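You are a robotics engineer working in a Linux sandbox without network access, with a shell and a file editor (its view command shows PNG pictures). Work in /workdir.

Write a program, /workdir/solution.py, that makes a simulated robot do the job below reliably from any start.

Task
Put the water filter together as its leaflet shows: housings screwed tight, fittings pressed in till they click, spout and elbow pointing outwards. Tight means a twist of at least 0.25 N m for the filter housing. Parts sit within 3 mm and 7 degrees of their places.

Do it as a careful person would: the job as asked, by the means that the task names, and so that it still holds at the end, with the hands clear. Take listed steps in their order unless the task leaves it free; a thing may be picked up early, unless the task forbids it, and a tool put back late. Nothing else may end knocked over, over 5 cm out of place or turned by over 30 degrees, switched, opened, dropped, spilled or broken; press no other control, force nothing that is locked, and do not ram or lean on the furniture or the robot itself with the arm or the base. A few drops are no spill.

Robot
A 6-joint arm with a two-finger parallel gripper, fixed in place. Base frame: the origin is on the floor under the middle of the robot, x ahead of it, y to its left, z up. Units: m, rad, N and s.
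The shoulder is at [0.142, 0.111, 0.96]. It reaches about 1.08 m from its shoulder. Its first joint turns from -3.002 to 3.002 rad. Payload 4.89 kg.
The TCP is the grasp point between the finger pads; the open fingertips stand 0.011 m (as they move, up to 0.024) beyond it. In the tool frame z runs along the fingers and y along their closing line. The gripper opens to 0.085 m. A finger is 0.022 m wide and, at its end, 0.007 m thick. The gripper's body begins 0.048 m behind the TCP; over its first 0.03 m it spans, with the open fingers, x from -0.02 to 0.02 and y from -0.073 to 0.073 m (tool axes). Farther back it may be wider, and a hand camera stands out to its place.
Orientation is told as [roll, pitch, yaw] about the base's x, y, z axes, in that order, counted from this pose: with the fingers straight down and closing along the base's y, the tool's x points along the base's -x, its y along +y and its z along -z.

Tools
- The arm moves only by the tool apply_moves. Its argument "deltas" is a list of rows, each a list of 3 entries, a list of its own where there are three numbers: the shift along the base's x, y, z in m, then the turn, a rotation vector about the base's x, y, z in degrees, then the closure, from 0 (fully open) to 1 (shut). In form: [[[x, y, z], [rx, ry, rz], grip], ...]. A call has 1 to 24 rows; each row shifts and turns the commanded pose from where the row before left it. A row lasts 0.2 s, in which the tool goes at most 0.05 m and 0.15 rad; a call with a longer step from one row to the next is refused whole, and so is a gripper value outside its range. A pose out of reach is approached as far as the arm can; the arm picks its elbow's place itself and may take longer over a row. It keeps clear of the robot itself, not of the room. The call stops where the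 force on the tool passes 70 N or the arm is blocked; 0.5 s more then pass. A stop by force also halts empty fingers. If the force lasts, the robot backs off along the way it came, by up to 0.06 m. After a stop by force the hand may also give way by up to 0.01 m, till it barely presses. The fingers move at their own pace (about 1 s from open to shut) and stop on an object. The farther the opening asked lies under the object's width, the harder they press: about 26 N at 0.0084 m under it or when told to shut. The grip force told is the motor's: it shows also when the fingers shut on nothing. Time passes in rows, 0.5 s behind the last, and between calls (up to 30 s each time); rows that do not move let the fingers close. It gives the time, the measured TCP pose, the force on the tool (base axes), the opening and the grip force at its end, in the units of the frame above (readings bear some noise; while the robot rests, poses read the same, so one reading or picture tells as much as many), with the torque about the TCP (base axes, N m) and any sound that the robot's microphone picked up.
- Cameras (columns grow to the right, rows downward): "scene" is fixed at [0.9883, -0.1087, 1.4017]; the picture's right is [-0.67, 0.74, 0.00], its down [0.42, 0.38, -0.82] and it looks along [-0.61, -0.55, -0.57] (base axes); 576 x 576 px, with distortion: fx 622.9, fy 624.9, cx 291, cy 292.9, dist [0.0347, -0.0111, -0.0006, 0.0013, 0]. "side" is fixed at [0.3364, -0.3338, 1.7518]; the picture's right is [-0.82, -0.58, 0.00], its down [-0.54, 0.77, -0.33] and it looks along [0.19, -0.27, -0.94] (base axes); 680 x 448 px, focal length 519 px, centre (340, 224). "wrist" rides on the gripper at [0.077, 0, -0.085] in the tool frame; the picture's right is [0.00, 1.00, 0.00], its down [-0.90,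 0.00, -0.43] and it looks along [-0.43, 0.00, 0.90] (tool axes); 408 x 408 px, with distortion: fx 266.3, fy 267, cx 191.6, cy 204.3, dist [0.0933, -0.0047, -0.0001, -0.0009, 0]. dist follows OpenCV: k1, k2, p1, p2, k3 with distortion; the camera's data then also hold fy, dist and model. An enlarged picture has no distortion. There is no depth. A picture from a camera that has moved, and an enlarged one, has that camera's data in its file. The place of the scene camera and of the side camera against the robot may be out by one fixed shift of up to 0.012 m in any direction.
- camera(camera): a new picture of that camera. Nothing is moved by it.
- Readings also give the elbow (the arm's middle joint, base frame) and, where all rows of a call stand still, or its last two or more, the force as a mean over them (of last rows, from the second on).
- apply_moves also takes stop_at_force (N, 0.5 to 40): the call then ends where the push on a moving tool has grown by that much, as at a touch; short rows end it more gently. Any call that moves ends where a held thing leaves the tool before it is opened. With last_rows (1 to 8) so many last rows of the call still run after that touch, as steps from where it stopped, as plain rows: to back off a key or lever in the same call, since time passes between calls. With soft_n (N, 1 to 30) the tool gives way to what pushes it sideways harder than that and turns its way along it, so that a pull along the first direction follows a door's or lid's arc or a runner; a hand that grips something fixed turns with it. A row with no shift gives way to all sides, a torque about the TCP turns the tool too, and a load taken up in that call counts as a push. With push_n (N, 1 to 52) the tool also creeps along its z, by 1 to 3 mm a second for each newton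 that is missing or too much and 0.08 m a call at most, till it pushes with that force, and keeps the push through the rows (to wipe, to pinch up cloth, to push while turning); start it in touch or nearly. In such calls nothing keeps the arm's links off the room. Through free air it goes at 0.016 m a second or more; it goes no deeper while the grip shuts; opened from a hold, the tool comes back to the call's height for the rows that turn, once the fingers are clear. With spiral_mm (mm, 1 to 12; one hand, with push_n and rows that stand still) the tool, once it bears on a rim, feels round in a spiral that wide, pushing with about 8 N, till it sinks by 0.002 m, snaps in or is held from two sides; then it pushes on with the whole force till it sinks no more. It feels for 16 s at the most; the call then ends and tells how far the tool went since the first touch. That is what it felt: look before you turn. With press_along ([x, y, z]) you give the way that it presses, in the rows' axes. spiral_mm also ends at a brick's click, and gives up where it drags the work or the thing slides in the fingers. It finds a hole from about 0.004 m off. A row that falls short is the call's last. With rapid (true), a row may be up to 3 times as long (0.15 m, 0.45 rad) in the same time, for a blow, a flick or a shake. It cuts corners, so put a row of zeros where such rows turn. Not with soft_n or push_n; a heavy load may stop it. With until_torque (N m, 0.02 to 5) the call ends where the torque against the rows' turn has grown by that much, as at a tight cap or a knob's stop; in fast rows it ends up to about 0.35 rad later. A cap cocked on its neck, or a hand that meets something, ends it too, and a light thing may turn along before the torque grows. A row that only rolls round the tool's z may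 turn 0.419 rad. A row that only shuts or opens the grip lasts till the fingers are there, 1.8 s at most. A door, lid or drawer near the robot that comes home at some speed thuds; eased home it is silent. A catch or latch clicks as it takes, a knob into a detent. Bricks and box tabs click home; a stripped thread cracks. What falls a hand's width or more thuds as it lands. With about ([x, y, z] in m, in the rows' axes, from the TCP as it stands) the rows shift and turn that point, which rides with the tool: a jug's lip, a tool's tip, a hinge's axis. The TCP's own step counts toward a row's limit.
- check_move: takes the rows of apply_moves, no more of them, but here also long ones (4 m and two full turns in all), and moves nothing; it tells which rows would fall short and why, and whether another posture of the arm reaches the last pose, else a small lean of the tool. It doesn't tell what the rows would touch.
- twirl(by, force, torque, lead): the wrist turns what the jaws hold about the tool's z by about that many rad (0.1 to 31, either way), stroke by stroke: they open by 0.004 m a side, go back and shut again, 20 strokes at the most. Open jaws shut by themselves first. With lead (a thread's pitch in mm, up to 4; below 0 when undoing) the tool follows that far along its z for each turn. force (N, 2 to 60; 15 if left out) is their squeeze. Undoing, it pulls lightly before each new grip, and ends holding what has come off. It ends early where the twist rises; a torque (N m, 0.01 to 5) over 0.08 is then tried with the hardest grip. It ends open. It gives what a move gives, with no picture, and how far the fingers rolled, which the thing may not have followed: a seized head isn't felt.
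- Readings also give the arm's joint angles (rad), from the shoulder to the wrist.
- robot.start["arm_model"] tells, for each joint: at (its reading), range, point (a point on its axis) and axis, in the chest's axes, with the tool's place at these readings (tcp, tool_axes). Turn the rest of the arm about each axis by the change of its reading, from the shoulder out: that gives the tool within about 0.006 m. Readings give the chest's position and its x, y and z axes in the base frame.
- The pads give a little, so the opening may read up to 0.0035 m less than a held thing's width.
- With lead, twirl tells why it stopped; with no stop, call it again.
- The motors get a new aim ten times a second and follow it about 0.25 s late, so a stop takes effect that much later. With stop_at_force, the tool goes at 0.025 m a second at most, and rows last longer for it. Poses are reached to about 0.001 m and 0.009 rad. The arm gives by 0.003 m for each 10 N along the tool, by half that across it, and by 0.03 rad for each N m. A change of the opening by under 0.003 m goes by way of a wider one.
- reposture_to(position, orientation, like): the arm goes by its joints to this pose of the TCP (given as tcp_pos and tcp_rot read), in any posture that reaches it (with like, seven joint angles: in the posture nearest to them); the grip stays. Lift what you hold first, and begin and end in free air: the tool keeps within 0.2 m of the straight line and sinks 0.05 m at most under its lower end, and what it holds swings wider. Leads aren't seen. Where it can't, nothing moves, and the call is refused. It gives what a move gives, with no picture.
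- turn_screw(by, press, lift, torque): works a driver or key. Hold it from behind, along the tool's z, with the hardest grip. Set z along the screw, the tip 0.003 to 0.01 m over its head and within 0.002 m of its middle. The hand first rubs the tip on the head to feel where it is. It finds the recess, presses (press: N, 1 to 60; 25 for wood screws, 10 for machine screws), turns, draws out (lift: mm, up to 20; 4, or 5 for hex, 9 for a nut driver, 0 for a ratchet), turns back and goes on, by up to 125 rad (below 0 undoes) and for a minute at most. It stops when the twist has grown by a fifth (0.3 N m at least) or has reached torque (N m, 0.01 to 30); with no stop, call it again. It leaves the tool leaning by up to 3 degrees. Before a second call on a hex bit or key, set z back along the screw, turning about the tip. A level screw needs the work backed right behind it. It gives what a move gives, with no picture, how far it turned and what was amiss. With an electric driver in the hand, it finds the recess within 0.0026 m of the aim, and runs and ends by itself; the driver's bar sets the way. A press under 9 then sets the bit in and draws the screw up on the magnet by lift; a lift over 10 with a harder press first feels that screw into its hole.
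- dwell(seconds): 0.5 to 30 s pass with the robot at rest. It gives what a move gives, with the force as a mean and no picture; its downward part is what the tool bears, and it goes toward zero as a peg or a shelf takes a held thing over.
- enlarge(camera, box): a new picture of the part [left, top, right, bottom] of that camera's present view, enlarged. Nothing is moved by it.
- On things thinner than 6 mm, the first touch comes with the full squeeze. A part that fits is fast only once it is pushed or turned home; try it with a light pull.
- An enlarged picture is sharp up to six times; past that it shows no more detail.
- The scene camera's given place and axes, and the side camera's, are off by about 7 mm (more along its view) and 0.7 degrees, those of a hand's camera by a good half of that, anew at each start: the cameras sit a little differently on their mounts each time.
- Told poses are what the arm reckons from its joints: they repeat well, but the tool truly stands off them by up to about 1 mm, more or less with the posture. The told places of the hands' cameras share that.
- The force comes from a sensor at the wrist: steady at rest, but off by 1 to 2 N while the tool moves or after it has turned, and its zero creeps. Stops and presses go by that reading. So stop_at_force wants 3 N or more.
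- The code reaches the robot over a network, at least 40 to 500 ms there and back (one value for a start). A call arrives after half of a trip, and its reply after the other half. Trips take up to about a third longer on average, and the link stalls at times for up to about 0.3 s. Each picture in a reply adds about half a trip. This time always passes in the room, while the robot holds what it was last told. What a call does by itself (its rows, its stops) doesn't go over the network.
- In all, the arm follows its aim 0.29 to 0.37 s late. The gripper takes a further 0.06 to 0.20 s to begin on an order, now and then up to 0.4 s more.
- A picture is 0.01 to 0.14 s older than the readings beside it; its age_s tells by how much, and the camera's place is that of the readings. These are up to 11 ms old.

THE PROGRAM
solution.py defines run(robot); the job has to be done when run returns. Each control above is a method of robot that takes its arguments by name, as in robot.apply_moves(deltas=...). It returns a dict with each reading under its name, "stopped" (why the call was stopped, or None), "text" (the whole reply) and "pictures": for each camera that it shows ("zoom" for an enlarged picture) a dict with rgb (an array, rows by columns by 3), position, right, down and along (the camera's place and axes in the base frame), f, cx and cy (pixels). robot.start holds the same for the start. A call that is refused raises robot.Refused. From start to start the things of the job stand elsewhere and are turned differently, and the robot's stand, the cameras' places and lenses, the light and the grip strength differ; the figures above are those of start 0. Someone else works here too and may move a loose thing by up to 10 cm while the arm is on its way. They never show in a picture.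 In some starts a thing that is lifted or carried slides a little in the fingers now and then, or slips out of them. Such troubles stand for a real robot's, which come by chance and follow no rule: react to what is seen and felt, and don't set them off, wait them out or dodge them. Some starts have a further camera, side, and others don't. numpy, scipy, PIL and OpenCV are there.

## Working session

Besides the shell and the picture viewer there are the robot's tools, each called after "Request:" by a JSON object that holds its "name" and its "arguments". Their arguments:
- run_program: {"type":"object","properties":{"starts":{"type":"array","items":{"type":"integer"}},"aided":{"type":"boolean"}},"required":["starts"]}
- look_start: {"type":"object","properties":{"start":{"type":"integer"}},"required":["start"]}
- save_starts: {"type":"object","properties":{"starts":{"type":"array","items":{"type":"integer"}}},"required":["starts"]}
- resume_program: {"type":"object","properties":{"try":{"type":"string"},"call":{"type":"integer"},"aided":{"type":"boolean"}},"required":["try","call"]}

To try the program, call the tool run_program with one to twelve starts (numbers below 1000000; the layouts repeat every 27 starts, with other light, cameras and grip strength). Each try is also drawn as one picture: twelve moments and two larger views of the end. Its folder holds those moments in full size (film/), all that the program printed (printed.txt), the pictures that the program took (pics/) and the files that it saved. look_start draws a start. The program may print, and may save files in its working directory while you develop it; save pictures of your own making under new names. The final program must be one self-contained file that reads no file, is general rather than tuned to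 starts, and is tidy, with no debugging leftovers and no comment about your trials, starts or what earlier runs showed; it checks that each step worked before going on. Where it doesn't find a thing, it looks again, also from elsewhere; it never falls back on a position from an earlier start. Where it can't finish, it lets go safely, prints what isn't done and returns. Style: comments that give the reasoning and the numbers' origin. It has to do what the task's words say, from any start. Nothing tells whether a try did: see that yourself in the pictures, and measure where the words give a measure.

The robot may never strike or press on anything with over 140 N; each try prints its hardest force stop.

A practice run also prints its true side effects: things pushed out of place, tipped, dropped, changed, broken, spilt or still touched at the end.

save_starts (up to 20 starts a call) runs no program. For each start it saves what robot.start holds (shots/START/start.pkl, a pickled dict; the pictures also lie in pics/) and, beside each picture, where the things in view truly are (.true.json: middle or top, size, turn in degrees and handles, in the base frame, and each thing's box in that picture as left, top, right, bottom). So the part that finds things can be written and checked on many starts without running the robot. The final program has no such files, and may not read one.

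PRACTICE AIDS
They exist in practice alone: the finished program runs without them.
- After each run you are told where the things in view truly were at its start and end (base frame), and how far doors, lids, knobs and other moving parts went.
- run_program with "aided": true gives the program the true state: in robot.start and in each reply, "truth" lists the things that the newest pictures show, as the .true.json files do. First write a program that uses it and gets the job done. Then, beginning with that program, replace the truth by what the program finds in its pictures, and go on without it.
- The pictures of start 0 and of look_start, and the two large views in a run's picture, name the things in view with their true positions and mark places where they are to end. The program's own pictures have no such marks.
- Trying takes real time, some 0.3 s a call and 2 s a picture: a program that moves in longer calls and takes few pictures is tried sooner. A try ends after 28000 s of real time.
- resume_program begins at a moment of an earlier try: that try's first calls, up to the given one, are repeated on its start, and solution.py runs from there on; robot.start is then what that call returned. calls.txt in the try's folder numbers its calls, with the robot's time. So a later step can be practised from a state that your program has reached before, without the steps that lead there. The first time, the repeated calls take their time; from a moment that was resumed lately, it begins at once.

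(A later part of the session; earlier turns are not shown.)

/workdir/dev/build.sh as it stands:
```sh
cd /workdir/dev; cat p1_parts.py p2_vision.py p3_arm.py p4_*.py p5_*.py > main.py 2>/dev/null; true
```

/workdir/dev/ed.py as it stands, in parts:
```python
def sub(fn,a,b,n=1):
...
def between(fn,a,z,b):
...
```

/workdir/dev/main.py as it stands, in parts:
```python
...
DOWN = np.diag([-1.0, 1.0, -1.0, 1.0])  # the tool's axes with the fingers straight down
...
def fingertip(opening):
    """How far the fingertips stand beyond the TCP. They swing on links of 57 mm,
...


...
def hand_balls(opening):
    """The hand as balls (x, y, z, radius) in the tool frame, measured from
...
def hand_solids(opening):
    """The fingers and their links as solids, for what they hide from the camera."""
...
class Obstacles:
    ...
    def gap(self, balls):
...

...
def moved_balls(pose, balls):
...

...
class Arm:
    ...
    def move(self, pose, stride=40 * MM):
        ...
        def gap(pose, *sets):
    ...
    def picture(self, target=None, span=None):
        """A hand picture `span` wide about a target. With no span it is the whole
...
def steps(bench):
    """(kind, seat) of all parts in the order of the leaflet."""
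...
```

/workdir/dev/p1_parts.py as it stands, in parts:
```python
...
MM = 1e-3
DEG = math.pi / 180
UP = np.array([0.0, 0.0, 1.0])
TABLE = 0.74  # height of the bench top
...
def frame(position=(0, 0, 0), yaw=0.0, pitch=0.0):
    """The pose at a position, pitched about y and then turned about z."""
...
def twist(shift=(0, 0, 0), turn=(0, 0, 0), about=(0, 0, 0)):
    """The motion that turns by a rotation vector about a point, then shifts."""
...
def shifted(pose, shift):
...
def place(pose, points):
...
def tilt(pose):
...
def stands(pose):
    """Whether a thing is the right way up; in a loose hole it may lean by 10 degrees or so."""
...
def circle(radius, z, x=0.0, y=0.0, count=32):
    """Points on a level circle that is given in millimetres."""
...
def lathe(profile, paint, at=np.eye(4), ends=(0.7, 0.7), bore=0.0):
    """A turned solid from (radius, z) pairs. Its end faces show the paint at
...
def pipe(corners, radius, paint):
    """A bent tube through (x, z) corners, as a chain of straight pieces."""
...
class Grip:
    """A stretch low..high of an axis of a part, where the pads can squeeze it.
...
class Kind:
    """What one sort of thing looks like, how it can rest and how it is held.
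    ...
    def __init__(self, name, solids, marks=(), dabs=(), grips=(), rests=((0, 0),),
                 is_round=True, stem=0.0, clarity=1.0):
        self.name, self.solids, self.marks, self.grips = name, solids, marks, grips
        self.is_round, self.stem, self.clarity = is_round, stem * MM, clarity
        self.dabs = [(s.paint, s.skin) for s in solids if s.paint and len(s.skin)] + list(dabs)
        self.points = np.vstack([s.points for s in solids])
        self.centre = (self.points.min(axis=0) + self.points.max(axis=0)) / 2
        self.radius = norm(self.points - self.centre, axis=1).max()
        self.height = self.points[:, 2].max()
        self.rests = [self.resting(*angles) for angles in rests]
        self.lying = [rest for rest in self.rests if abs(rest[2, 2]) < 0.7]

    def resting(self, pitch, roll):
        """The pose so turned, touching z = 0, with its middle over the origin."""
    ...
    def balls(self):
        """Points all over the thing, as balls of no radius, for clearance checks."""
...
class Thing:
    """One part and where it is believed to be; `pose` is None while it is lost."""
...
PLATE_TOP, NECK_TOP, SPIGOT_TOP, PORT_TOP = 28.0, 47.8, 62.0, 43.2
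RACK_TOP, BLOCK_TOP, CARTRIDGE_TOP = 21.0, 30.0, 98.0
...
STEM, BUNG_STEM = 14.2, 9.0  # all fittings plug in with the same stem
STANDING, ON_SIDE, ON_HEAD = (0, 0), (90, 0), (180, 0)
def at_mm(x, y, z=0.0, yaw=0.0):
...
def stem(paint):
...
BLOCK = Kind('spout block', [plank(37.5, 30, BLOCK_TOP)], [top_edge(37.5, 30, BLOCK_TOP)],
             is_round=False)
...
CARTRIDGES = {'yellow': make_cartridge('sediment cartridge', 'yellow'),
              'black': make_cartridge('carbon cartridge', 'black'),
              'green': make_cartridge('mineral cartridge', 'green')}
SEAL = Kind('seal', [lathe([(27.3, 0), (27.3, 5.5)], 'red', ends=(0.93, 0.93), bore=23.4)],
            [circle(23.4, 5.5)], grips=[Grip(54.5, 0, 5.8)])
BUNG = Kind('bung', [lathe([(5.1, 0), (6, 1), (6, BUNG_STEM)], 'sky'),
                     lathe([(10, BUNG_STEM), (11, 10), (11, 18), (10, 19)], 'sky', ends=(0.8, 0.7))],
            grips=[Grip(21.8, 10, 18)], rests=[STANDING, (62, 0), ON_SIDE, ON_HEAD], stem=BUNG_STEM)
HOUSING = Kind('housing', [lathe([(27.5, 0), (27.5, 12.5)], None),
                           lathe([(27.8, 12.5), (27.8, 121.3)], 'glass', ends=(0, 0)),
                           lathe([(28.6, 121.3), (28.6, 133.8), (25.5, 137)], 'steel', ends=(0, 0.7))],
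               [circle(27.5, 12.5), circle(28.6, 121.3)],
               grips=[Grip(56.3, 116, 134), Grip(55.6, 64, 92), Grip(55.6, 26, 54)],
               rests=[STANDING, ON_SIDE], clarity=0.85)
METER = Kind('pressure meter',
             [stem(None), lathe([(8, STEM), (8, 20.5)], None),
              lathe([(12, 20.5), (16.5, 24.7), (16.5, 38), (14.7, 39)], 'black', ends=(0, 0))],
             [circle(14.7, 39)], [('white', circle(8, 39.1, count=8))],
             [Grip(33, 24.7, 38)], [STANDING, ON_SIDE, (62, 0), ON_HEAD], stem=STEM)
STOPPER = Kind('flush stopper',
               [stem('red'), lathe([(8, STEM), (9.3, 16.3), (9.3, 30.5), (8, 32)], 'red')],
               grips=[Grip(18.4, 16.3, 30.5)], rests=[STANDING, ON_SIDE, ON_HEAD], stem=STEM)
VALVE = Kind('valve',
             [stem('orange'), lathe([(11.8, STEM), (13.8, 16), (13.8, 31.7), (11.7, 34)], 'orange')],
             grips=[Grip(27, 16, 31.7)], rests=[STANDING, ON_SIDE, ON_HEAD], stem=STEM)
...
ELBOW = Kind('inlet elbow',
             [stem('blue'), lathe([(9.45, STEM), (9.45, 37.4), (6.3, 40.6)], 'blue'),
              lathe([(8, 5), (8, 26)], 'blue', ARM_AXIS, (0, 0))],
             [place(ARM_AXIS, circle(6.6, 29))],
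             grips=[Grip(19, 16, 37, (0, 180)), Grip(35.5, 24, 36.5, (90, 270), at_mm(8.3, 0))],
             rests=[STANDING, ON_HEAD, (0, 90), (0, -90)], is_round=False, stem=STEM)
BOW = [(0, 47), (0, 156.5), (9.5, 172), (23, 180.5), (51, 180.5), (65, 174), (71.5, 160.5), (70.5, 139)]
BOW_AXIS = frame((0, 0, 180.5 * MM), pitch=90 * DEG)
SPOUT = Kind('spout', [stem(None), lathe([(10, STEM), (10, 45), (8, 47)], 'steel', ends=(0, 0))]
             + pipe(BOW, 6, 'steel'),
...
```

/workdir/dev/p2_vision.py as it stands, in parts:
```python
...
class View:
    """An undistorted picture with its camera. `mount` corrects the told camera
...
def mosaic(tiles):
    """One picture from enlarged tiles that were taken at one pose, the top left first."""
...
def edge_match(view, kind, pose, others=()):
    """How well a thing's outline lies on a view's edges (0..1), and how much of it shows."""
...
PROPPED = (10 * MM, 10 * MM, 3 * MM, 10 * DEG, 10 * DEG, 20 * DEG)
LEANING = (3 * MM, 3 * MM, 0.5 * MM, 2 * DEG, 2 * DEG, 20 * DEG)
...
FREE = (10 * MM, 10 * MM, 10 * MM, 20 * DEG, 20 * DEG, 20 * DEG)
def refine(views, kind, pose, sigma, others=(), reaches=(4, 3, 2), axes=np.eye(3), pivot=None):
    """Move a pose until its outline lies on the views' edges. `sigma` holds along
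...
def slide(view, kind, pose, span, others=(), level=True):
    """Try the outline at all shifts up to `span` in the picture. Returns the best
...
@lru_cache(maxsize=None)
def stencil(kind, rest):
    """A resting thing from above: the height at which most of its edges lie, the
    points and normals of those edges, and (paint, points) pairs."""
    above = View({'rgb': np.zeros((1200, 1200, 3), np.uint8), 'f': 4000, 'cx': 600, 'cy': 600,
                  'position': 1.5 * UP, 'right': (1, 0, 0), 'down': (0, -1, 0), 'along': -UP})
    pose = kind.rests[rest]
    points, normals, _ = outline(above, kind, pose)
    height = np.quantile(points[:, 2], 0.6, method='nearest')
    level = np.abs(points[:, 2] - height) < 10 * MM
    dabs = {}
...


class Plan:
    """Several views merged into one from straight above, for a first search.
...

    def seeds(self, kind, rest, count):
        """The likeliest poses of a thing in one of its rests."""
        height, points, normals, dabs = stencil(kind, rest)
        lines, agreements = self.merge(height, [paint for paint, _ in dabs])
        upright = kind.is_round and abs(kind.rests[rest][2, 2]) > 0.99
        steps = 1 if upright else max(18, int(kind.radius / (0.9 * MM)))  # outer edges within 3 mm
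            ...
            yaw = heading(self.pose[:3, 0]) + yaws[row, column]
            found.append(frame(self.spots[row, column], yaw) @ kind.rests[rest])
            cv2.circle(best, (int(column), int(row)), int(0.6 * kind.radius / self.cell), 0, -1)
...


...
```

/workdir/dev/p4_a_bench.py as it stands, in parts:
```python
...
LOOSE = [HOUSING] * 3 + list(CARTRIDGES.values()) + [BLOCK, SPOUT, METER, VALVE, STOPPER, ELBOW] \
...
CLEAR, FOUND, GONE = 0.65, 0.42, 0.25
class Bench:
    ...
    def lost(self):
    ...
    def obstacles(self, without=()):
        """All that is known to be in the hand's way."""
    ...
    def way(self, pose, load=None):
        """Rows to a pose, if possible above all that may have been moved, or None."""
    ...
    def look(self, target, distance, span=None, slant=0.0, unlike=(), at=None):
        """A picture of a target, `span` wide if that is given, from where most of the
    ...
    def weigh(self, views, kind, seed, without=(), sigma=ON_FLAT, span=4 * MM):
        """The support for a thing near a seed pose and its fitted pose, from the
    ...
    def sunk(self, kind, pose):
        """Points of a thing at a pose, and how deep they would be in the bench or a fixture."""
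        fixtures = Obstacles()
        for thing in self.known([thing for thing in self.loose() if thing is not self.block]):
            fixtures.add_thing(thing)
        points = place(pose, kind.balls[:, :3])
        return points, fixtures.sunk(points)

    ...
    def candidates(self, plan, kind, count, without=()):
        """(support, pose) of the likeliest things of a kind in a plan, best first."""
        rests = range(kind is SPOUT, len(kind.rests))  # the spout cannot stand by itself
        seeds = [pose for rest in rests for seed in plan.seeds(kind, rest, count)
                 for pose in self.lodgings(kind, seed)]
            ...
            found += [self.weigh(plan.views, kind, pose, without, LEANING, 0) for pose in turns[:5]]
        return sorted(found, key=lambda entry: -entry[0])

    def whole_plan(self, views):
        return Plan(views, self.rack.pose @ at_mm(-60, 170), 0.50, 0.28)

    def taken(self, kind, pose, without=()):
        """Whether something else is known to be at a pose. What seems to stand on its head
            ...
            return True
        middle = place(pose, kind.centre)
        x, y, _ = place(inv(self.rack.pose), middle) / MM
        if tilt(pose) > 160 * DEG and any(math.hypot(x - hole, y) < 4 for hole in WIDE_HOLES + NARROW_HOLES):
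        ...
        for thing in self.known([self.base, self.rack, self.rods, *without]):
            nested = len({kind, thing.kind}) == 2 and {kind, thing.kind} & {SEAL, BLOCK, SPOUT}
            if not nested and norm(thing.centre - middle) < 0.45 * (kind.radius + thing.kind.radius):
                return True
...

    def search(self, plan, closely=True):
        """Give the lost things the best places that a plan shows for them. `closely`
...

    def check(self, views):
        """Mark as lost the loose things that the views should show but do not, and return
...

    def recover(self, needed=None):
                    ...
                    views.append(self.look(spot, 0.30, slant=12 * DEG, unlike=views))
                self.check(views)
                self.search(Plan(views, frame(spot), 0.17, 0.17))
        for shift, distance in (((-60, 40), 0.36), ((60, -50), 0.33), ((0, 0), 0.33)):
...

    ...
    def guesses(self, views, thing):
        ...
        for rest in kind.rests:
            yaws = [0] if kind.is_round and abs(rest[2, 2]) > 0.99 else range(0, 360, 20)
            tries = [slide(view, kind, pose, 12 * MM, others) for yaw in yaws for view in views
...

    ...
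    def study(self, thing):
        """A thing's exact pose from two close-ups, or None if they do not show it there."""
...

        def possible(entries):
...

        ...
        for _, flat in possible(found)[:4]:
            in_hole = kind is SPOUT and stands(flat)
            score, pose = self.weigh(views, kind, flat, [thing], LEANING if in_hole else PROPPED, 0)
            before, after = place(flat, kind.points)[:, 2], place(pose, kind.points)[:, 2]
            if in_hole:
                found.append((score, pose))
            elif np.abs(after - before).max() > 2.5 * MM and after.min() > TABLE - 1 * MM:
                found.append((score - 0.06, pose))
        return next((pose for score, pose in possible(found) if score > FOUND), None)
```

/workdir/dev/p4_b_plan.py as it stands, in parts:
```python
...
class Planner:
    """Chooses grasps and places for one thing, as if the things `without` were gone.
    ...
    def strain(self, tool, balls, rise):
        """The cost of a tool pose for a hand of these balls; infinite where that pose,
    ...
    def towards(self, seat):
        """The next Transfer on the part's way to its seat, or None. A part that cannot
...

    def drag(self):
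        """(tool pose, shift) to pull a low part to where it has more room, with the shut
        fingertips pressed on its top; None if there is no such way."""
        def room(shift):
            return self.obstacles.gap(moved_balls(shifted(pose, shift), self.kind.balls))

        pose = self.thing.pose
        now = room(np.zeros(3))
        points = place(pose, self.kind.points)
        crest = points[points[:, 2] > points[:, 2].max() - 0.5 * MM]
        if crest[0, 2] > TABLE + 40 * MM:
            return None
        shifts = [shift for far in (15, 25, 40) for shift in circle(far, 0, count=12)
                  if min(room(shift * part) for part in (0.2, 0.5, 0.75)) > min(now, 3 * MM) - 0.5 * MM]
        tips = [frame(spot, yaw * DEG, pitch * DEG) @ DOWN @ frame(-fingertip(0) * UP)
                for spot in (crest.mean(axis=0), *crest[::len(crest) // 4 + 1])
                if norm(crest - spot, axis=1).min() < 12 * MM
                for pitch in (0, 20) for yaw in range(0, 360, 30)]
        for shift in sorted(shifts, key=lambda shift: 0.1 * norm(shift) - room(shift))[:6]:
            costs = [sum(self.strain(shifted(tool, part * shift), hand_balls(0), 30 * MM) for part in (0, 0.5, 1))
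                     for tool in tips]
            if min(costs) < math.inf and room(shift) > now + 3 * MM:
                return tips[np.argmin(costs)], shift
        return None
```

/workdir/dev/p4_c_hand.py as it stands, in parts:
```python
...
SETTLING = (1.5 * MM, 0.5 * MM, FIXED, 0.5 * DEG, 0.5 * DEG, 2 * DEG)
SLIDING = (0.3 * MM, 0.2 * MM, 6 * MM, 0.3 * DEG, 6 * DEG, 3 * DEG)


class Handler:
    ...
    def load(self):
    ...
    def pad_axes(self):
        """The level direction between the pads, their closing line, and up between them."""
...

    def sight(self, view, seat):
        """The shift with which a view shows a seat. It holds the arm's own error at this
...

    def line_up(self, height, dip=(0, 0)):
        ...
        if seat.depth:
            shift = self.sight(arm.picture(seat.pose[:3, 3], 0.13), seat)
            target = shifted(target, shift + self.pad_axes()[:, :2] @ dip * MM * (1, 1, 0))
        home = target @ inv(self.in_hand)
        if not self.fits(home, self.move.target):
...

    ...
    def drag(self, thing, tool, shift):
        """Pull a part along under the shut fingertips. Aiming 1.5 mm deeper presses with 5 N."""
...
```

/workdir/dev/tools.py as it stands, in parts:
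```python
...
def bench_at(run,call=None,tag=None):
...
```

```bash
cd /workdir/dev; cat > x.py <<'EOF'
from ed import *
# --- spout model and foot
sub('p1_parts.py',"BOW = [(0, 47), ","BOW = [(0, 49.8), ")
between('p1_parts.py',"SPOUT = Kind('spout'",None,'''SPOUT_FOOT = Kind('foot', [stem(None), lathe([(10, STEM), (10, 46.8), (7, 49.8)], 'steel', ends=(0, 0))],
                  [circle(10, 46.8)], clarity=0.85)
SPOUT = Kind('spout', SPOUT_FOOT.solids + pipe(BOW, 6, 'steel'), SPOUT_FOOT.marks,
             grips=[Grip(12, 134, 158, (0, 180)), Grip(12, 22, 46, (0, 180), BOW_AXIS, bears=6),
                    Grip(12, 76, 104, (60, 90, 120, 240, 270, 300))],
             rests=[STANDING, (0, 91.7), (0, -91.7)], is_round=False, stem=STEM, clarity=0.85)
''')
sub('p4_c_hand.py',"SLIDING = (0.3 * MM, 0.2 * MM, 6 * MM, 0.3 * DEG, 6 * DEG, 3 * DEG)\n","SLIDING = (0.3 * MM, 0.2 * MM, 6 * MM, 0.3 * DEG, 6 * DEG, 3 * DEG)\nSWINGING = (0.3 * MM, 0.2 * MM, 0.5 * MM, 0.7 * DEG, 2 * DEG, 0.5 * DEG)\n")
sub('p4_c_hand.py',"    def sight(self, view, seat):",'''    def watch_foot(self, view):
        """Fit the foot of a spout that is held high up, where half a degree of swing is
        enough to miss the hole. Of equal fits, the one that needs no jump is likelier."""
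        def fitted(seed):
            tube = [(solid, seed) for solid in SPOUT.solids[2:]]
            fit = refine([view], SPOUT_FOOT, seed, SWINGING, tube, (5, 3, 2), self.pad_axes(), middle)
            return edge_match(view, SPOUT_FOOT, fit, tube)[0] + 0.06 * (seed is pose), fit

        pose, middle = self.arm.pose @ self.in_hand, self.move.hold.middle
        jump = (slide(view, SPOUT_FOOT, pose, 12 * MM)[1] - pose)[:3, 3]
        lever = pose[:3, :3] @ (SPOUT_FOOT.centre - middle)
        swung = twist(turn=np.cross(lever, jump) / (lever @ lever), about=place(pose, middle)) @ pose
        score, fit = max(fitted(pose), fitted(swung), key=lambda entry: entry[0])
        if score > 0.55:
            self.in_hand = inv(self.arm.pose) @ fit

    def sight(self, view, seat):''')
sub('p4_c_hand.py','''            shift = self.sight(arm.picture(seat.pose[:3, 3], 0.13), seat)
            target = shifted(target, shift + self.pad_axes()[:, :2] @ dip * MM * (1, 1, 0))
''','''            view = arm.picture(seat.pose[:3, 3], 0.13)
            if self.kind is SPOUT and self.move.hold.middle[2] > 0.12:
                self.watch_foot(view)
            target = shifted(target, self.sight(view, seat) + self.pad_axes()[:, :2] @ dip * MM * (1, 1, 0))
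''')
# --- attitudes
sub('p1_parts.py',"        self.rests = [self.resting(*angles) for angles in rests]\n","        self.attitudes, self.rests = rests, [self.resting(*angles) for angles in rests]\n")
sub('p2_vision.py','''def stencil(kind, rest):
    """A resting thing from above:''','''def stencil(kind, attitude):
    """A thing so turned, from above:''')
sub('p2_vision.py',"    pose = kind.rests[rest]\n","    pose = kind.resting(*attitude)\n")
sub('p2_vision.py','''    def seeds(self, kind, rest, count):
        """The likeliest poses of a thing in one of its rests."""
        height, points, normals, dabs = stencil(kind, rest)''','''    def seeds(self, kind, attitude, count):
        """The likeliest poses of a thing with an attitude of (pitch, roll) in degrees."""
        rest, (height, points, normals, dabs) = kind.resting(*attitude), stencil(kind, attitude)''')
sub('p2_vision.py',"abs(kind.rests[rest][2, 2]) > 0.99","abs(rest[2, 2]) > 0.99")
sub('p2_vision.py',"yaw) @ kind.rests[rest])","yaw) @ rest)")
sub('p4_a_bench.py','''        rests = range(kind is SPOUT, len(kind.rests))  # the spout cannot stand by itself
        seeds = [pose for rest in rests for seed in plan.seeds(kind, rest, count)''','''        attitudes = kind.attitudes[kind is SPOUT:]  # the spout cannot stand by itself
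        seeds = [pose for attitude in attitudes for seed in plan.seeds(kind, attitude, count)''')
sub('p4_a_bench.py',"    def whole_plan(self, views):",'''    def strays(self, views, kind):
        """(support, pose) of the likeliest places where a thing may have fallen on the base,
        best first. There it can lean at any slant, on the bench, the plate, a neck or a cartridge."""
        pitches = range(0, 91 if kind is SEAL or kind in CARTRIDGES.values() else 181, 30)
        attitudes = [(pitch, 0) for pitch in pitches] if kind.is_round else [
            (pitch, roll) for pitch in range(-90, 91, 45) for roll in range(0, 360, 45) if abs(pitch) < 90 or not roll]
        found = []
        for level in (0, PLATE_TOP, 45) + (NECK_TOP + CARTRIDGE_TOP - 5,) * (kind is BUNG):
            plan = Plan(views, self.base.pose @ at_mm(0, 0, level), 0.16 + kind.radius, 0.09 + kind.radius)
            found += [self.weigh(views, kind, seed, sigma=FREE) for attitude in attitudes
                      for seed in plan.seeds(kind, attitude, 1 + LOOSE.count(kind)) if not self.taken(kind, seed, slack=12 * MM)]
        return sorted(found, key=lambda entry: -entry[0])

    def whole_plan(self, views):''')
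between('p4_a_bench.py','    def taken(self, kind, pose, without=()):','        middle = place(pose, kind.centre)\n        x, y, _ = place(inv(self.rack','''    def taken(self, kind, pose, without=(), slack=6 * MM):
        """Whether something else is known to be at a pose. What seems to stand on its head
        over a hole of the rack has the same outline as what hangs in that hole."""
        if kind.grips and self.sunk(kind, pose)[1].max() > slack:
            return True
''')
sub('p4_a_bench.py',"            nested = len({kind, thing.kind}) == 2 and {kind, thing.kind} & {SEAL, BLOCK, SPOUT}\n",
"            nested = kind is not thing.kind and ({kind, thing.kind} & {SEAL, BLOCK, SPOUT}\n                                                 or kind is HOUSING and thing.mounted)\n")
sub('p4_a_bench.py','''        """Points of a thing at a pose, and how deep they would be in the bench or a fixture."""''','''        """Points of a thing at a pose, and how deep they would be in the bench or a fixture.
        The stem of a standing part is left out, since it may be in a hole."""''')
sub('p4_a_bench.py','''        points = place(pose, kind.balls[:, :3])
        return points, fixtures.sunk(points)''','''        points = kind.balls[:, :3]
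        if kind.stem and stands(pose):
            points = np.vstack([points[points[:, 2] > kind.stem], kind.stem * UP])
        points = place(pose, points)
        return points, fixtures.sunk(points)''')
between('p4_a_bench.py','    def search(self, plan, closely=True):','    def check(','''    def search(self, plan, closely=True, fallen=False):
        """Give the lost things the best places that a plan shows for them. `closely`
        takes in doubtful places too, and has every place stand up to a close look.
        The spout always gets one: it is the tallest part and the faintest."""
        for kind in dict.fromkeys(thing.kind for thing in self.lost()):
            wanted = [thing for thing in self.lost() if thing.kind is kind]
            places = self.candidates(plan, kind, 3 + LOOSE.count(kind))
            clear = [pose for score, pose in places if score > CLEAR and not self.taken(kind, pose)]
            if fallen and kind.grips and not clear:
                places = sorted(places + self.strays(plan.views, kind)[:6], key=lambda entry: -entry[0])
            for score, pose in places:
                middle = place(pose, kind.centre)
                refuted = any(other is kind and norm(spot - middle) < 12 * MM for other, spot in self.refuted)
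                if wanted and score > (GONE if closely and not refuted else FOUND) and not self.taken(kind, pose):
                    wanted[-1].pose = self.study(Thing(kind, pose)) if closely or kind is SPOUT else pose
                    if wanted[-1].pose is None:
                        self.refuted.append((kind, middle))
                    else:
                        wanted.pop()

''')
sub('p4_a_bench.py',"        return sorted(found, key=lambda entry: -entry[0])\n\n    def whole_plan","        return sorted((entry for entry in found if not self.taken(kind, entry[1])), key=lambda entry: -entry[0])\n\n    def whole_plan")
sub('p4_a_bench.py',"self.search(Plan(views, frame(spot), 0.17, 0.17))","self.search(Plan(views, frame(spot), 0.17, 0.17), fallen=True)")
sub('p4_a_bench.py','''                self.check(views)
                self.search(self.whole_plan(views))''','''                self.check(views)
                self.search(self.whole_plan(views), fallen=True)''')
between('p4_a_bench.py',"            in_hole = kind is SPOUT and stands(flat)\n","        return next((pose for score, pose in possible(found)",'''            in_hole = kind is SPOUT and stands(flat)
            score, pose = self.weigh(views, kind, flat, [thing], LEANING if in_hole else PROPPED, 0)
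            before, after = place(flat, kind.points)[:, 2], place(pose, kind.points)[:, 2]
            if in_hole or all(abs(flat[2, 2] - rest[2, 2]) > 1e-5 for rest in kind.rests):
                found.append((score, pose))
            elif np.abs(after - before).max() > 2.5 * MM and after.min() > TABLE - 1 * MM:
                found.append((score - 0.06, pose))
''')
# --- drag
between('p4_b_plan.py','    def drag(self):',None,'''    def drag(self):
        """(tool pose, shift) to pull a low part to where it has more room or is easier to
        reach, with the shut fingertips pressed on its top; None if there is no such way."""
        def room(shift):
            return self.obstacles.gap(moved_balls(shifted(pose, shift), self.kind.balls))

        def ease(shift):
            return room(shift) - max(0.8, norm((self.thing.centre + shift - self.arm.linkage.shoulder)[:2]))

        pose, stay, spots = self.thing.pose, np.zeros(3), []
        if np.ptp(self.thing.heights) > 60 * MM:
            return None
        points = place(pose, self.kind.points)
        for solid in self.kind.solids:
            own = place(pose, solid.points)
            crest = own[own[:, 2] > own[:, 2].max() - 0.5 * MM]
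            spots += [spot for spot in (crest.mean(axis=0), *crest[::len(crest) // 4 + 1])
                      if points[norm((points - spot)[:, :2], axis=1) < 14 * MM, 2].max(initial=0) < spot[2] + 3 * MM]
        tips = [frame(spot, yaw * DEG, pitch * DEG) @ DOWN @ frame(-fingertip(0) * UP)
                for spot in spots for pitch in (0, 20, -20, 40, -40) for yaw in range(0, 360, 30)]
        tips = [tool for tool in tips if self.strain(tool, hand_balls(0), 30 * MM) < math.inf]
        shifts = [shift for far in (15, 25, 40) for shift in circle(far, 0, count=12)
                  if min(room(shift * part) for part in (0.2, 0.5, 0.75)) > min(room(stay), 3 * MM) - 0.5 * MM
                  and ease(shift) > ease(stay) + 3 * MM]
        for shift in sorted(shifts, key=lambda shift: 0.1 * norm(shift) - ease(shift))[:8]:
            costs = [sum(self.strain(shifted(tool, part * shift), hand_balls(0), 30 * MM) for part in (0, 0.5, 1))
                     for tool in tips]
            if min(costs, default=math.inf) < math.inf:
                return tips[np.argmin(costs)], shift
        return None
''')
EOF
python x.py; sh build.sh; cat > x.py <<'EOF'
from t_why import *
b=bench_at('025_start14',672); t=[t for t in b.things if t.kind is SPOUT][0]; seat=list(steps(b))[15][1]
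P=Planner(b,t); t0=time.time(); m=P.towards(seat); print(m and (m.cost,m.hold.family),time.time()-t0); d=P.drag(); print(d and (d[0][:3,3],tilt(d[0]@DOWN)/DEG,d[1]),time.time()-t0)
# start 12: the cocked seal
run='025_start12'; L=load(f'/workdir/runs/{run}/replies.pkl'); SS=load(f'/workdir/runs/{run}/states.pkl')
def mos(S):
    v=View(mosaic([L[S['n']-k][2]['pictures']['zoom'] for k in (3,2,1,0)]),S['mount'],S['gains']); v.hand=[(s,S['pose']) for s in hand_solids(S['opening'])]; return v
b=bench_at(run,81)
for lo,hi in ((76,86),(87,116)):
    V=[mos(S) for S in SS if S['tag']=='picture' and lo<=S['n']<=hi]; t0=time.time(); r=b.strays(V,SEAL)
    print(len(V),'%.0fs'%(time.time()-t0),[(round(s,2),np.round(place(p,SEAL.centre),3).tolist(),round(tilt(p)/DEG)) for s,p in r[:5]])
    for k in (BUNG,STOPPER,VALVE,METER,ELBOW,HOUSING,CARTRIDGES['yellow'],CARTRIDGES['black'],SPOUT):
        t0=time.time(); r=b.strays(V,k); print('  ',k.name,'%.0fs'%(time.time()-t0),[round(s,2) for s,p in r[:3]])
EOF
OMP_NUM_THREADS=1 python x.py; OMP_NUM_THREADS=1 python t_plan.py 0 1 2 5 6 8 10 11 14 15 | sed 's/elbo.*//'
```

```text
None 0.33915209770202637
None 0.5364720821380615
2 1s [(np.float64(0.8), [0.58, 0.527, 0.784], 32), (np.float64(0.47), [0.578, 0.527, 0.794], 32), (np.float64(0.28), [0.581, 0.524, 0.79], 16), (np.float64(0.25), [0.576, 0.533, 0.786], 9), (np.float64(0.13), [0.574, 0.536, 0.796], 26)]
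   bung 2s [np.float64(0.63), np.float64(0.61), np.float64(0.57)]
   flush stopper 1s [np.float64(0.59), np.float64(0.51), np.float64(0.5)]
   valve 1s [np.float64(0.48), np.float64(0.4), np.float64(0.37)]
   pressure meter 2s [np.float64(0.48), np.float64(0.43), np.float64(0.35)]
   inlet elbow 9s [np.float64(0.38), np.float64(0.3), np.float64(0.27)]
0 16s bung:2.1(30,38)_>5.2(13,75) spou:FAIL 
1 12s spou:2.4(53,52)>1.3(38,38) 
2 10s spou:2.2(46,45)>1.3(38,38) 
5 16s seal:UNDER 3.9(38,38) seal:UNDER 1.6(0,0) bung:2.1(30,38)_>3.5(13,75) 
6 10s bung:3.3(60,30)_>3.5(15,75) 
8 13s 
10 10s seal:UNDER 1.7(0,0) bung:2.2(15,53)_>2.2(24,38) none:housing spou:2.1(47,45)>1.4(38,38) 
11 14s seal:UNDER FAIL valv:FAIL spou:FAIL 
14 11s 
15 14s bung:2.0(45,23)_>2.5(9,53) spou:2.1(46,45)>1.3(38,38) Traceback (most recent call last):
  File "/workdir/dev/x.py", line 13, in <module>
    t0=time.time(); r=b.strays(V,k); print('  ',k.name,'%.0fs'%(time.time()-t0),[round(s,2) for s,p in r[:3]])
                      ~~~~~~~~^^^^^
  File "/workdir/dev/main.py", line 1529, in strays
    for seed in plan.seeds(kind, attitude, 1 + LOOSE.count(kind)) if not self.taken(kind, seed, slack=12 * MM)]
                ~~~~~~~~~~^^^^^^^^^^^^^^^^^^^^^^^^^^^^^^^^^^^^^^^
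  File "/workdir/dev/main.py", line 761, in seeds
    lines, agreements = self.merge(height, [paint for paint, _ in dabs])
                        ~~~~~~~~~~^^^^^^^^^^^^^^^^^^^^^^^^^^^^^^^^^^^^^^
  File "/workdir/dev/main.py", line 746, in merge
    agreements = agreements + weight * np.array([view.paint(paint, pixels) for paint in paints])
                              ~~~~~~~^~~~~~~~~~~~~~~~~~~~~~~~~~~~~~~~~~~~~~~~~~~~~~~~~~~~~~~~~~~
ValueError: operands could not be broadcast together with shapes (164,234) (0,) 
```

```bash
cd /workdir/dev; ls; wc -l p*.py; cat build.sh; cat ../solution.py; cat devrun.py
```

```text
__pycache__
build.sh
cal0.npy
cal010.pkl
devrun.py
ed.py
fitshape.py
lg.sh
lib0.py
m1.py
m2.py
m3.py
m4.py
m5.py
main.py
meas.py
p1_parts.py
p2_vision.py
p3_arm.py
p4_a_bench.py
p4_b_plan.py
p4_c_hand.py
p5_job.py
rec.py
scene0.pkl
scene1.pkl
scene10.pkl
scene11.pkl
scene14.pkl
scene15.pkl
scene2.pkl
scene3.pkl
scene5.pkl
scene6.pkl
scene8.pkl
scene9.pkl
t_cal.py
t_calls.py
t_cand.py
t_map.py
t_pics.py
t_plan.py
t_pr.py
t_probe.py
t_probe2.py
t_probe3.py
t_probe4.py
t_replay.py
t_search.py
t_seeds.py
t_show.py
t_sp.py
t_study.py
t_sum.sh
t_top.py
t_track.py
t_watch.py
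t_why.py
tools.py
x.py
   302 p1_parts.py
   508 p2_vision.py
   398 p3_arm.py
   454 p4_a_bench.py
   341 p4_b_plan.py
   275 p4_c_hand.py
   188 p5_job.py
  2466 total
cd /workdir/dev; cat p1_parts.py p2_vision.py p3_arm.py p4_*.py p5_*.py > main.py 2>/dev/null; true
import sys; sys.path.insert(0,'/workdir/dev')
import devrun
def run(robot):
    devrun.full(robot)
"""dev only: runs main with logging against the truth, and state snapshots."""
import sys,time,pickle,os,traceback; sys.path.insert(0,'/workdir/dev')
import main; from main import *
from rec import Recorder
NAMES={'spout':'swan neck spout','valve':'valve spindle','seal':'housing seal','bung':'cartridge bung','housing':'filter housing'}
class Ctx: job=None; truth=None; r=None; log=None; t0=0
def say(*a):
    Ctx.log.write('%4d %4.0f '%(Ctx.r.n,Ctx.r.time)+' '.join(str(x) for x in a)+'\n'); Ctx.log.flush()
def f(v,k=1e3): return '['+' '.join('%.1f'%(x*k) for x in np.ravel(v))+']'
def vs(kind,pose):
    T=[t for t in (Ctx.r.truth or []) if t['name']==NAMES.get(kind.name,kind.name)]
    if not T or pose is None: return ''
    c=place(pose,kind.centre); t=min(T,key=lambda t:norm(c-t['centre']))
    return 'err'+f(c-t['centre'])+' tilt %.0f/%.0f'%(tilt(pose)/DEG,t['tilt'])
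def state():
    j=Ctx.job; b=j.bench; h=j.handler; al=[b.base,b.rack,b.rods]+b.things
    return dict(n=Ctx.r.n,poses=[t.pose for t in al],mounted=[t.mounted for t in al],held=al.index(b.held) if b.held else None,in_hand=h.in_hand,first_fit=h.first_fit,
        middle=h.move.hold.middle if h.move else None,mount=j.arm.mount,gains=j.arm.gains,pose=j.arm.pose,closure=j.arm.closure,opening=j.arm.opening)
def snap(tag,**k):
    with open('states.pkl','ab') as o: pickle.dump(dict(state(),tag=tag,**k),o)
def wrap_(cls,name,after=None,before=None):
    fn=getattr(cls,name)
    def w(s,*a,**k):
        b=before(s,*a,**k) if before else None
        try: r=fn(s,*a,**k)
        except Trouble as e:
            if not hasattr(e,'seen'): e.seen=1; say('TROUBLE in',name,e); snap('trouble')
            raise
        if after: after(s,r,b,*a,**k)
        return r
    setattr(cls,name,w)
scores=[]
def install():
    m0=main.match; e0=main.edge_match
    def match_(*a,**k):
        r=m0(*a,**k); scores.append(r); return r
    def edge_(*a,**k):
        r=e0(*a,**k)
        if sys._getframe(1).f_code.co_name!='match': scores.append(r)
        return r
    main.match=match_; main.edge_match=edge_
    best=lambda:'best %.2f'%max([s for s,_ in scores],default=0)
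    clear=lambda *a,**k:scores.clear()
    wrap_(Arm,'picture',lambda s,r,b,*a,**k:snap('picture',caller=sys._getframe(2).f_code.co_name))
    wrap_(Bench,'explore',lambda s,r,b:[say('mount',f(s.arm.mount[:3,3]))]+[say('INIT',t.kind.name,'LOST' if t.pose is None else f(t.centre)+vs(t.kind,t.pose)) for t in [s.base]+s.things])
    wrap_(Bench,'search',lambda s,r,b,*a,**k:say('search; lost:',[t.kind.name for t in s.lost()]))
    wrap_(Bench,'check',lambda s,r,b,*a:r and say('check lost',[t.kind.name for t in r]))
    wrap_(Bench,'study',lambda s,r,b,t:say('study',t.kind.name,r is not None,best(),'moved'+f(place(r,t.kind.centre)-b)+vs(t.kind,r) if r is not None else f(b)),lambda s,t:(clear(),t.centre)[1])
    wrap_(Bench,'follow_base',lambda s,r,b:say('  base',best(),f((s.base.pose-b)[:2,3]),'%.1f'%(turn_between(b,s.base.pose)[2]/DEG),vs(BASE,s.base.pose)),lambda s:(clear(),s.base.pose)[1])
    def pre_take(s,t,m):
        say('take',t.kind.name,'cost %.1f'%m.cost,'%d,%d,%d,%.0f'%(*m.hold.family[:3],m.hold.family[3]*1e3),'lean %.0f,%.0f'%tuple(tilt(e.pose@m.hold.tool@DOWN)/DEG for e in (m.source,m.target)),'play',m.source.play,'->',m.seat and (m.seat.fixture.kind.name,f(m.seat.offset[:3,3]))); clear()
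    wrap_(Handler,'take',lambda s,r,b,t,m:say('  hover',f((t.pose-m.source.pose)[:2,3]),'open %.1f/%.1f'%(s.arm.reply['opening']*1e3,m.hold.grip.width*1e3),'settle',f(place(s.arm.pose@s.in_hand,t.kind.centre)-t.centre),f(turn_between(t.pose,s.arm.pose@s.in_hand),1/DEG),'score %.2f'%scores[-1][0],vs(t.kind,s.arm.pose@s.in_hand)),pre_take)
    wrap_(Handler,'watch',lambda s,r,b:say('  watch',best(),'slid',f(place(s.arm.pose@s.in_hand,s.kind.centre)-place(s.arm.pose@b,s.kind.centre)),f(turn_between(s.arm.pose@b,s.arm.pose@s.in_hand),1/DEG),'open %.1f'%(s.arm.reply['opening']*1e3),vs(s.kind,s.arm.pose@s.in_hand)),lambda s:(clear(),s.in_hand)[1])
    wrap_(Handler,'sight',lambda s,r,b,*a:say('  sight',f(r[:2])))
    wrap_(Handler,'press',lambda s,r,b,home,force:say('  press',force,'left',f((s.arm.pose-home)[:3,3]),'F',f(s.arm.reply['ft_force'],1),repr(s.arm.heard.split()[-3:])))
    wrap_(Handler,'screw')
    wrap_(Arm,'take',lambda s,r,b,reply:'strokes' in reply and say('  twirl',reply.get('fingers rolled'),reply['strokes'],r,'z %.1f'%(reply['tcp_pos'][2]*1e3-b*1e3),reply.get('heard','')),lambda s,reply:s.pose[2,3])
    for n in ('bring','set_in','line_up','let_go','give_back'): wrap_(Handler,n)
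    t0=main.refine
    wrap_(Job,'inspect',lambda s,r,b,t,seat:say('  inspect ok',best(),vs(t.kind,t.pose)),clear)
    wrap_(Job,'advance'); wrap_(Handler,'drag',lambda s,r,b,t,tool,shift:say('  dragged',t.kind.name,f(shift),f(t.centre-b)),lambda s,t,*a:t.centre)
    wrap_(Job,'mount',lambda s,r,b,k,seat:(say('MOUNT',k.name,r,'real %.0f'%(time.time()-Ctx.t0)),snap('mounted')),lambda s,k,seat:snap('begin'))
    i0=Job.__init__
    def init(s,robot): i0(s,robot); Ctx.job=s
    Job.__init__=init
def begin(robot):
    Ctx.r=Recorder(robot); Ctx.log=open('log.txt','w'); Ctx.t0=time.time(); install(); return Ctx.r
def full(robot,limit=None):
    r=begin(robot)
    if limit:
        s0=main.steps; main.steps=lambda b:list(s0(b))[limit if isinstance(limit,slice) else slice(limit)]
    try: main.run(r)
    except Exception: say(traceback.format_exc()); print(traceback.format_exc()[-600:])
    print('sim %.0f real %.0f'%(r.time,time.time()-Ctx.t0))
def resumed(robot,run,call,limit=None):
    from rec import load
    S=[s for s in load(f'/workdir/runs/{run}/states.pkl') if s['n']==call][-1]
    first=load(f'/workdir/runs/{run}/replies.pkl')[0][2]
    r=begin(robot); now=r.start; r.start=first
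    j=Job(r); j.arm.reply=now; b=j.bench
    for t,p,m in zip([b.base,b.rack,b.rods]+b.things,S['poses'],S['mounted']): t.pose,t.mounted=p,m
    j.arm.mount,j.arm.gains,j.arm.pose,j.arm.closure=S['mount'],S['gains'],S['pose'],S['closure']
    r.n=call; j.arm.linkage.lamp=place(b.rack.pose,LAMP_AT)
    try:
        for k,seat in list(steps(b))[sum(S['mounted']):limit]:
            if not j.mount(k,seat): break
        j.persist(j.stand_clear)
    except Exception: say(traceback.format_exc()); print(traceback.format_exc()[-600:])
```

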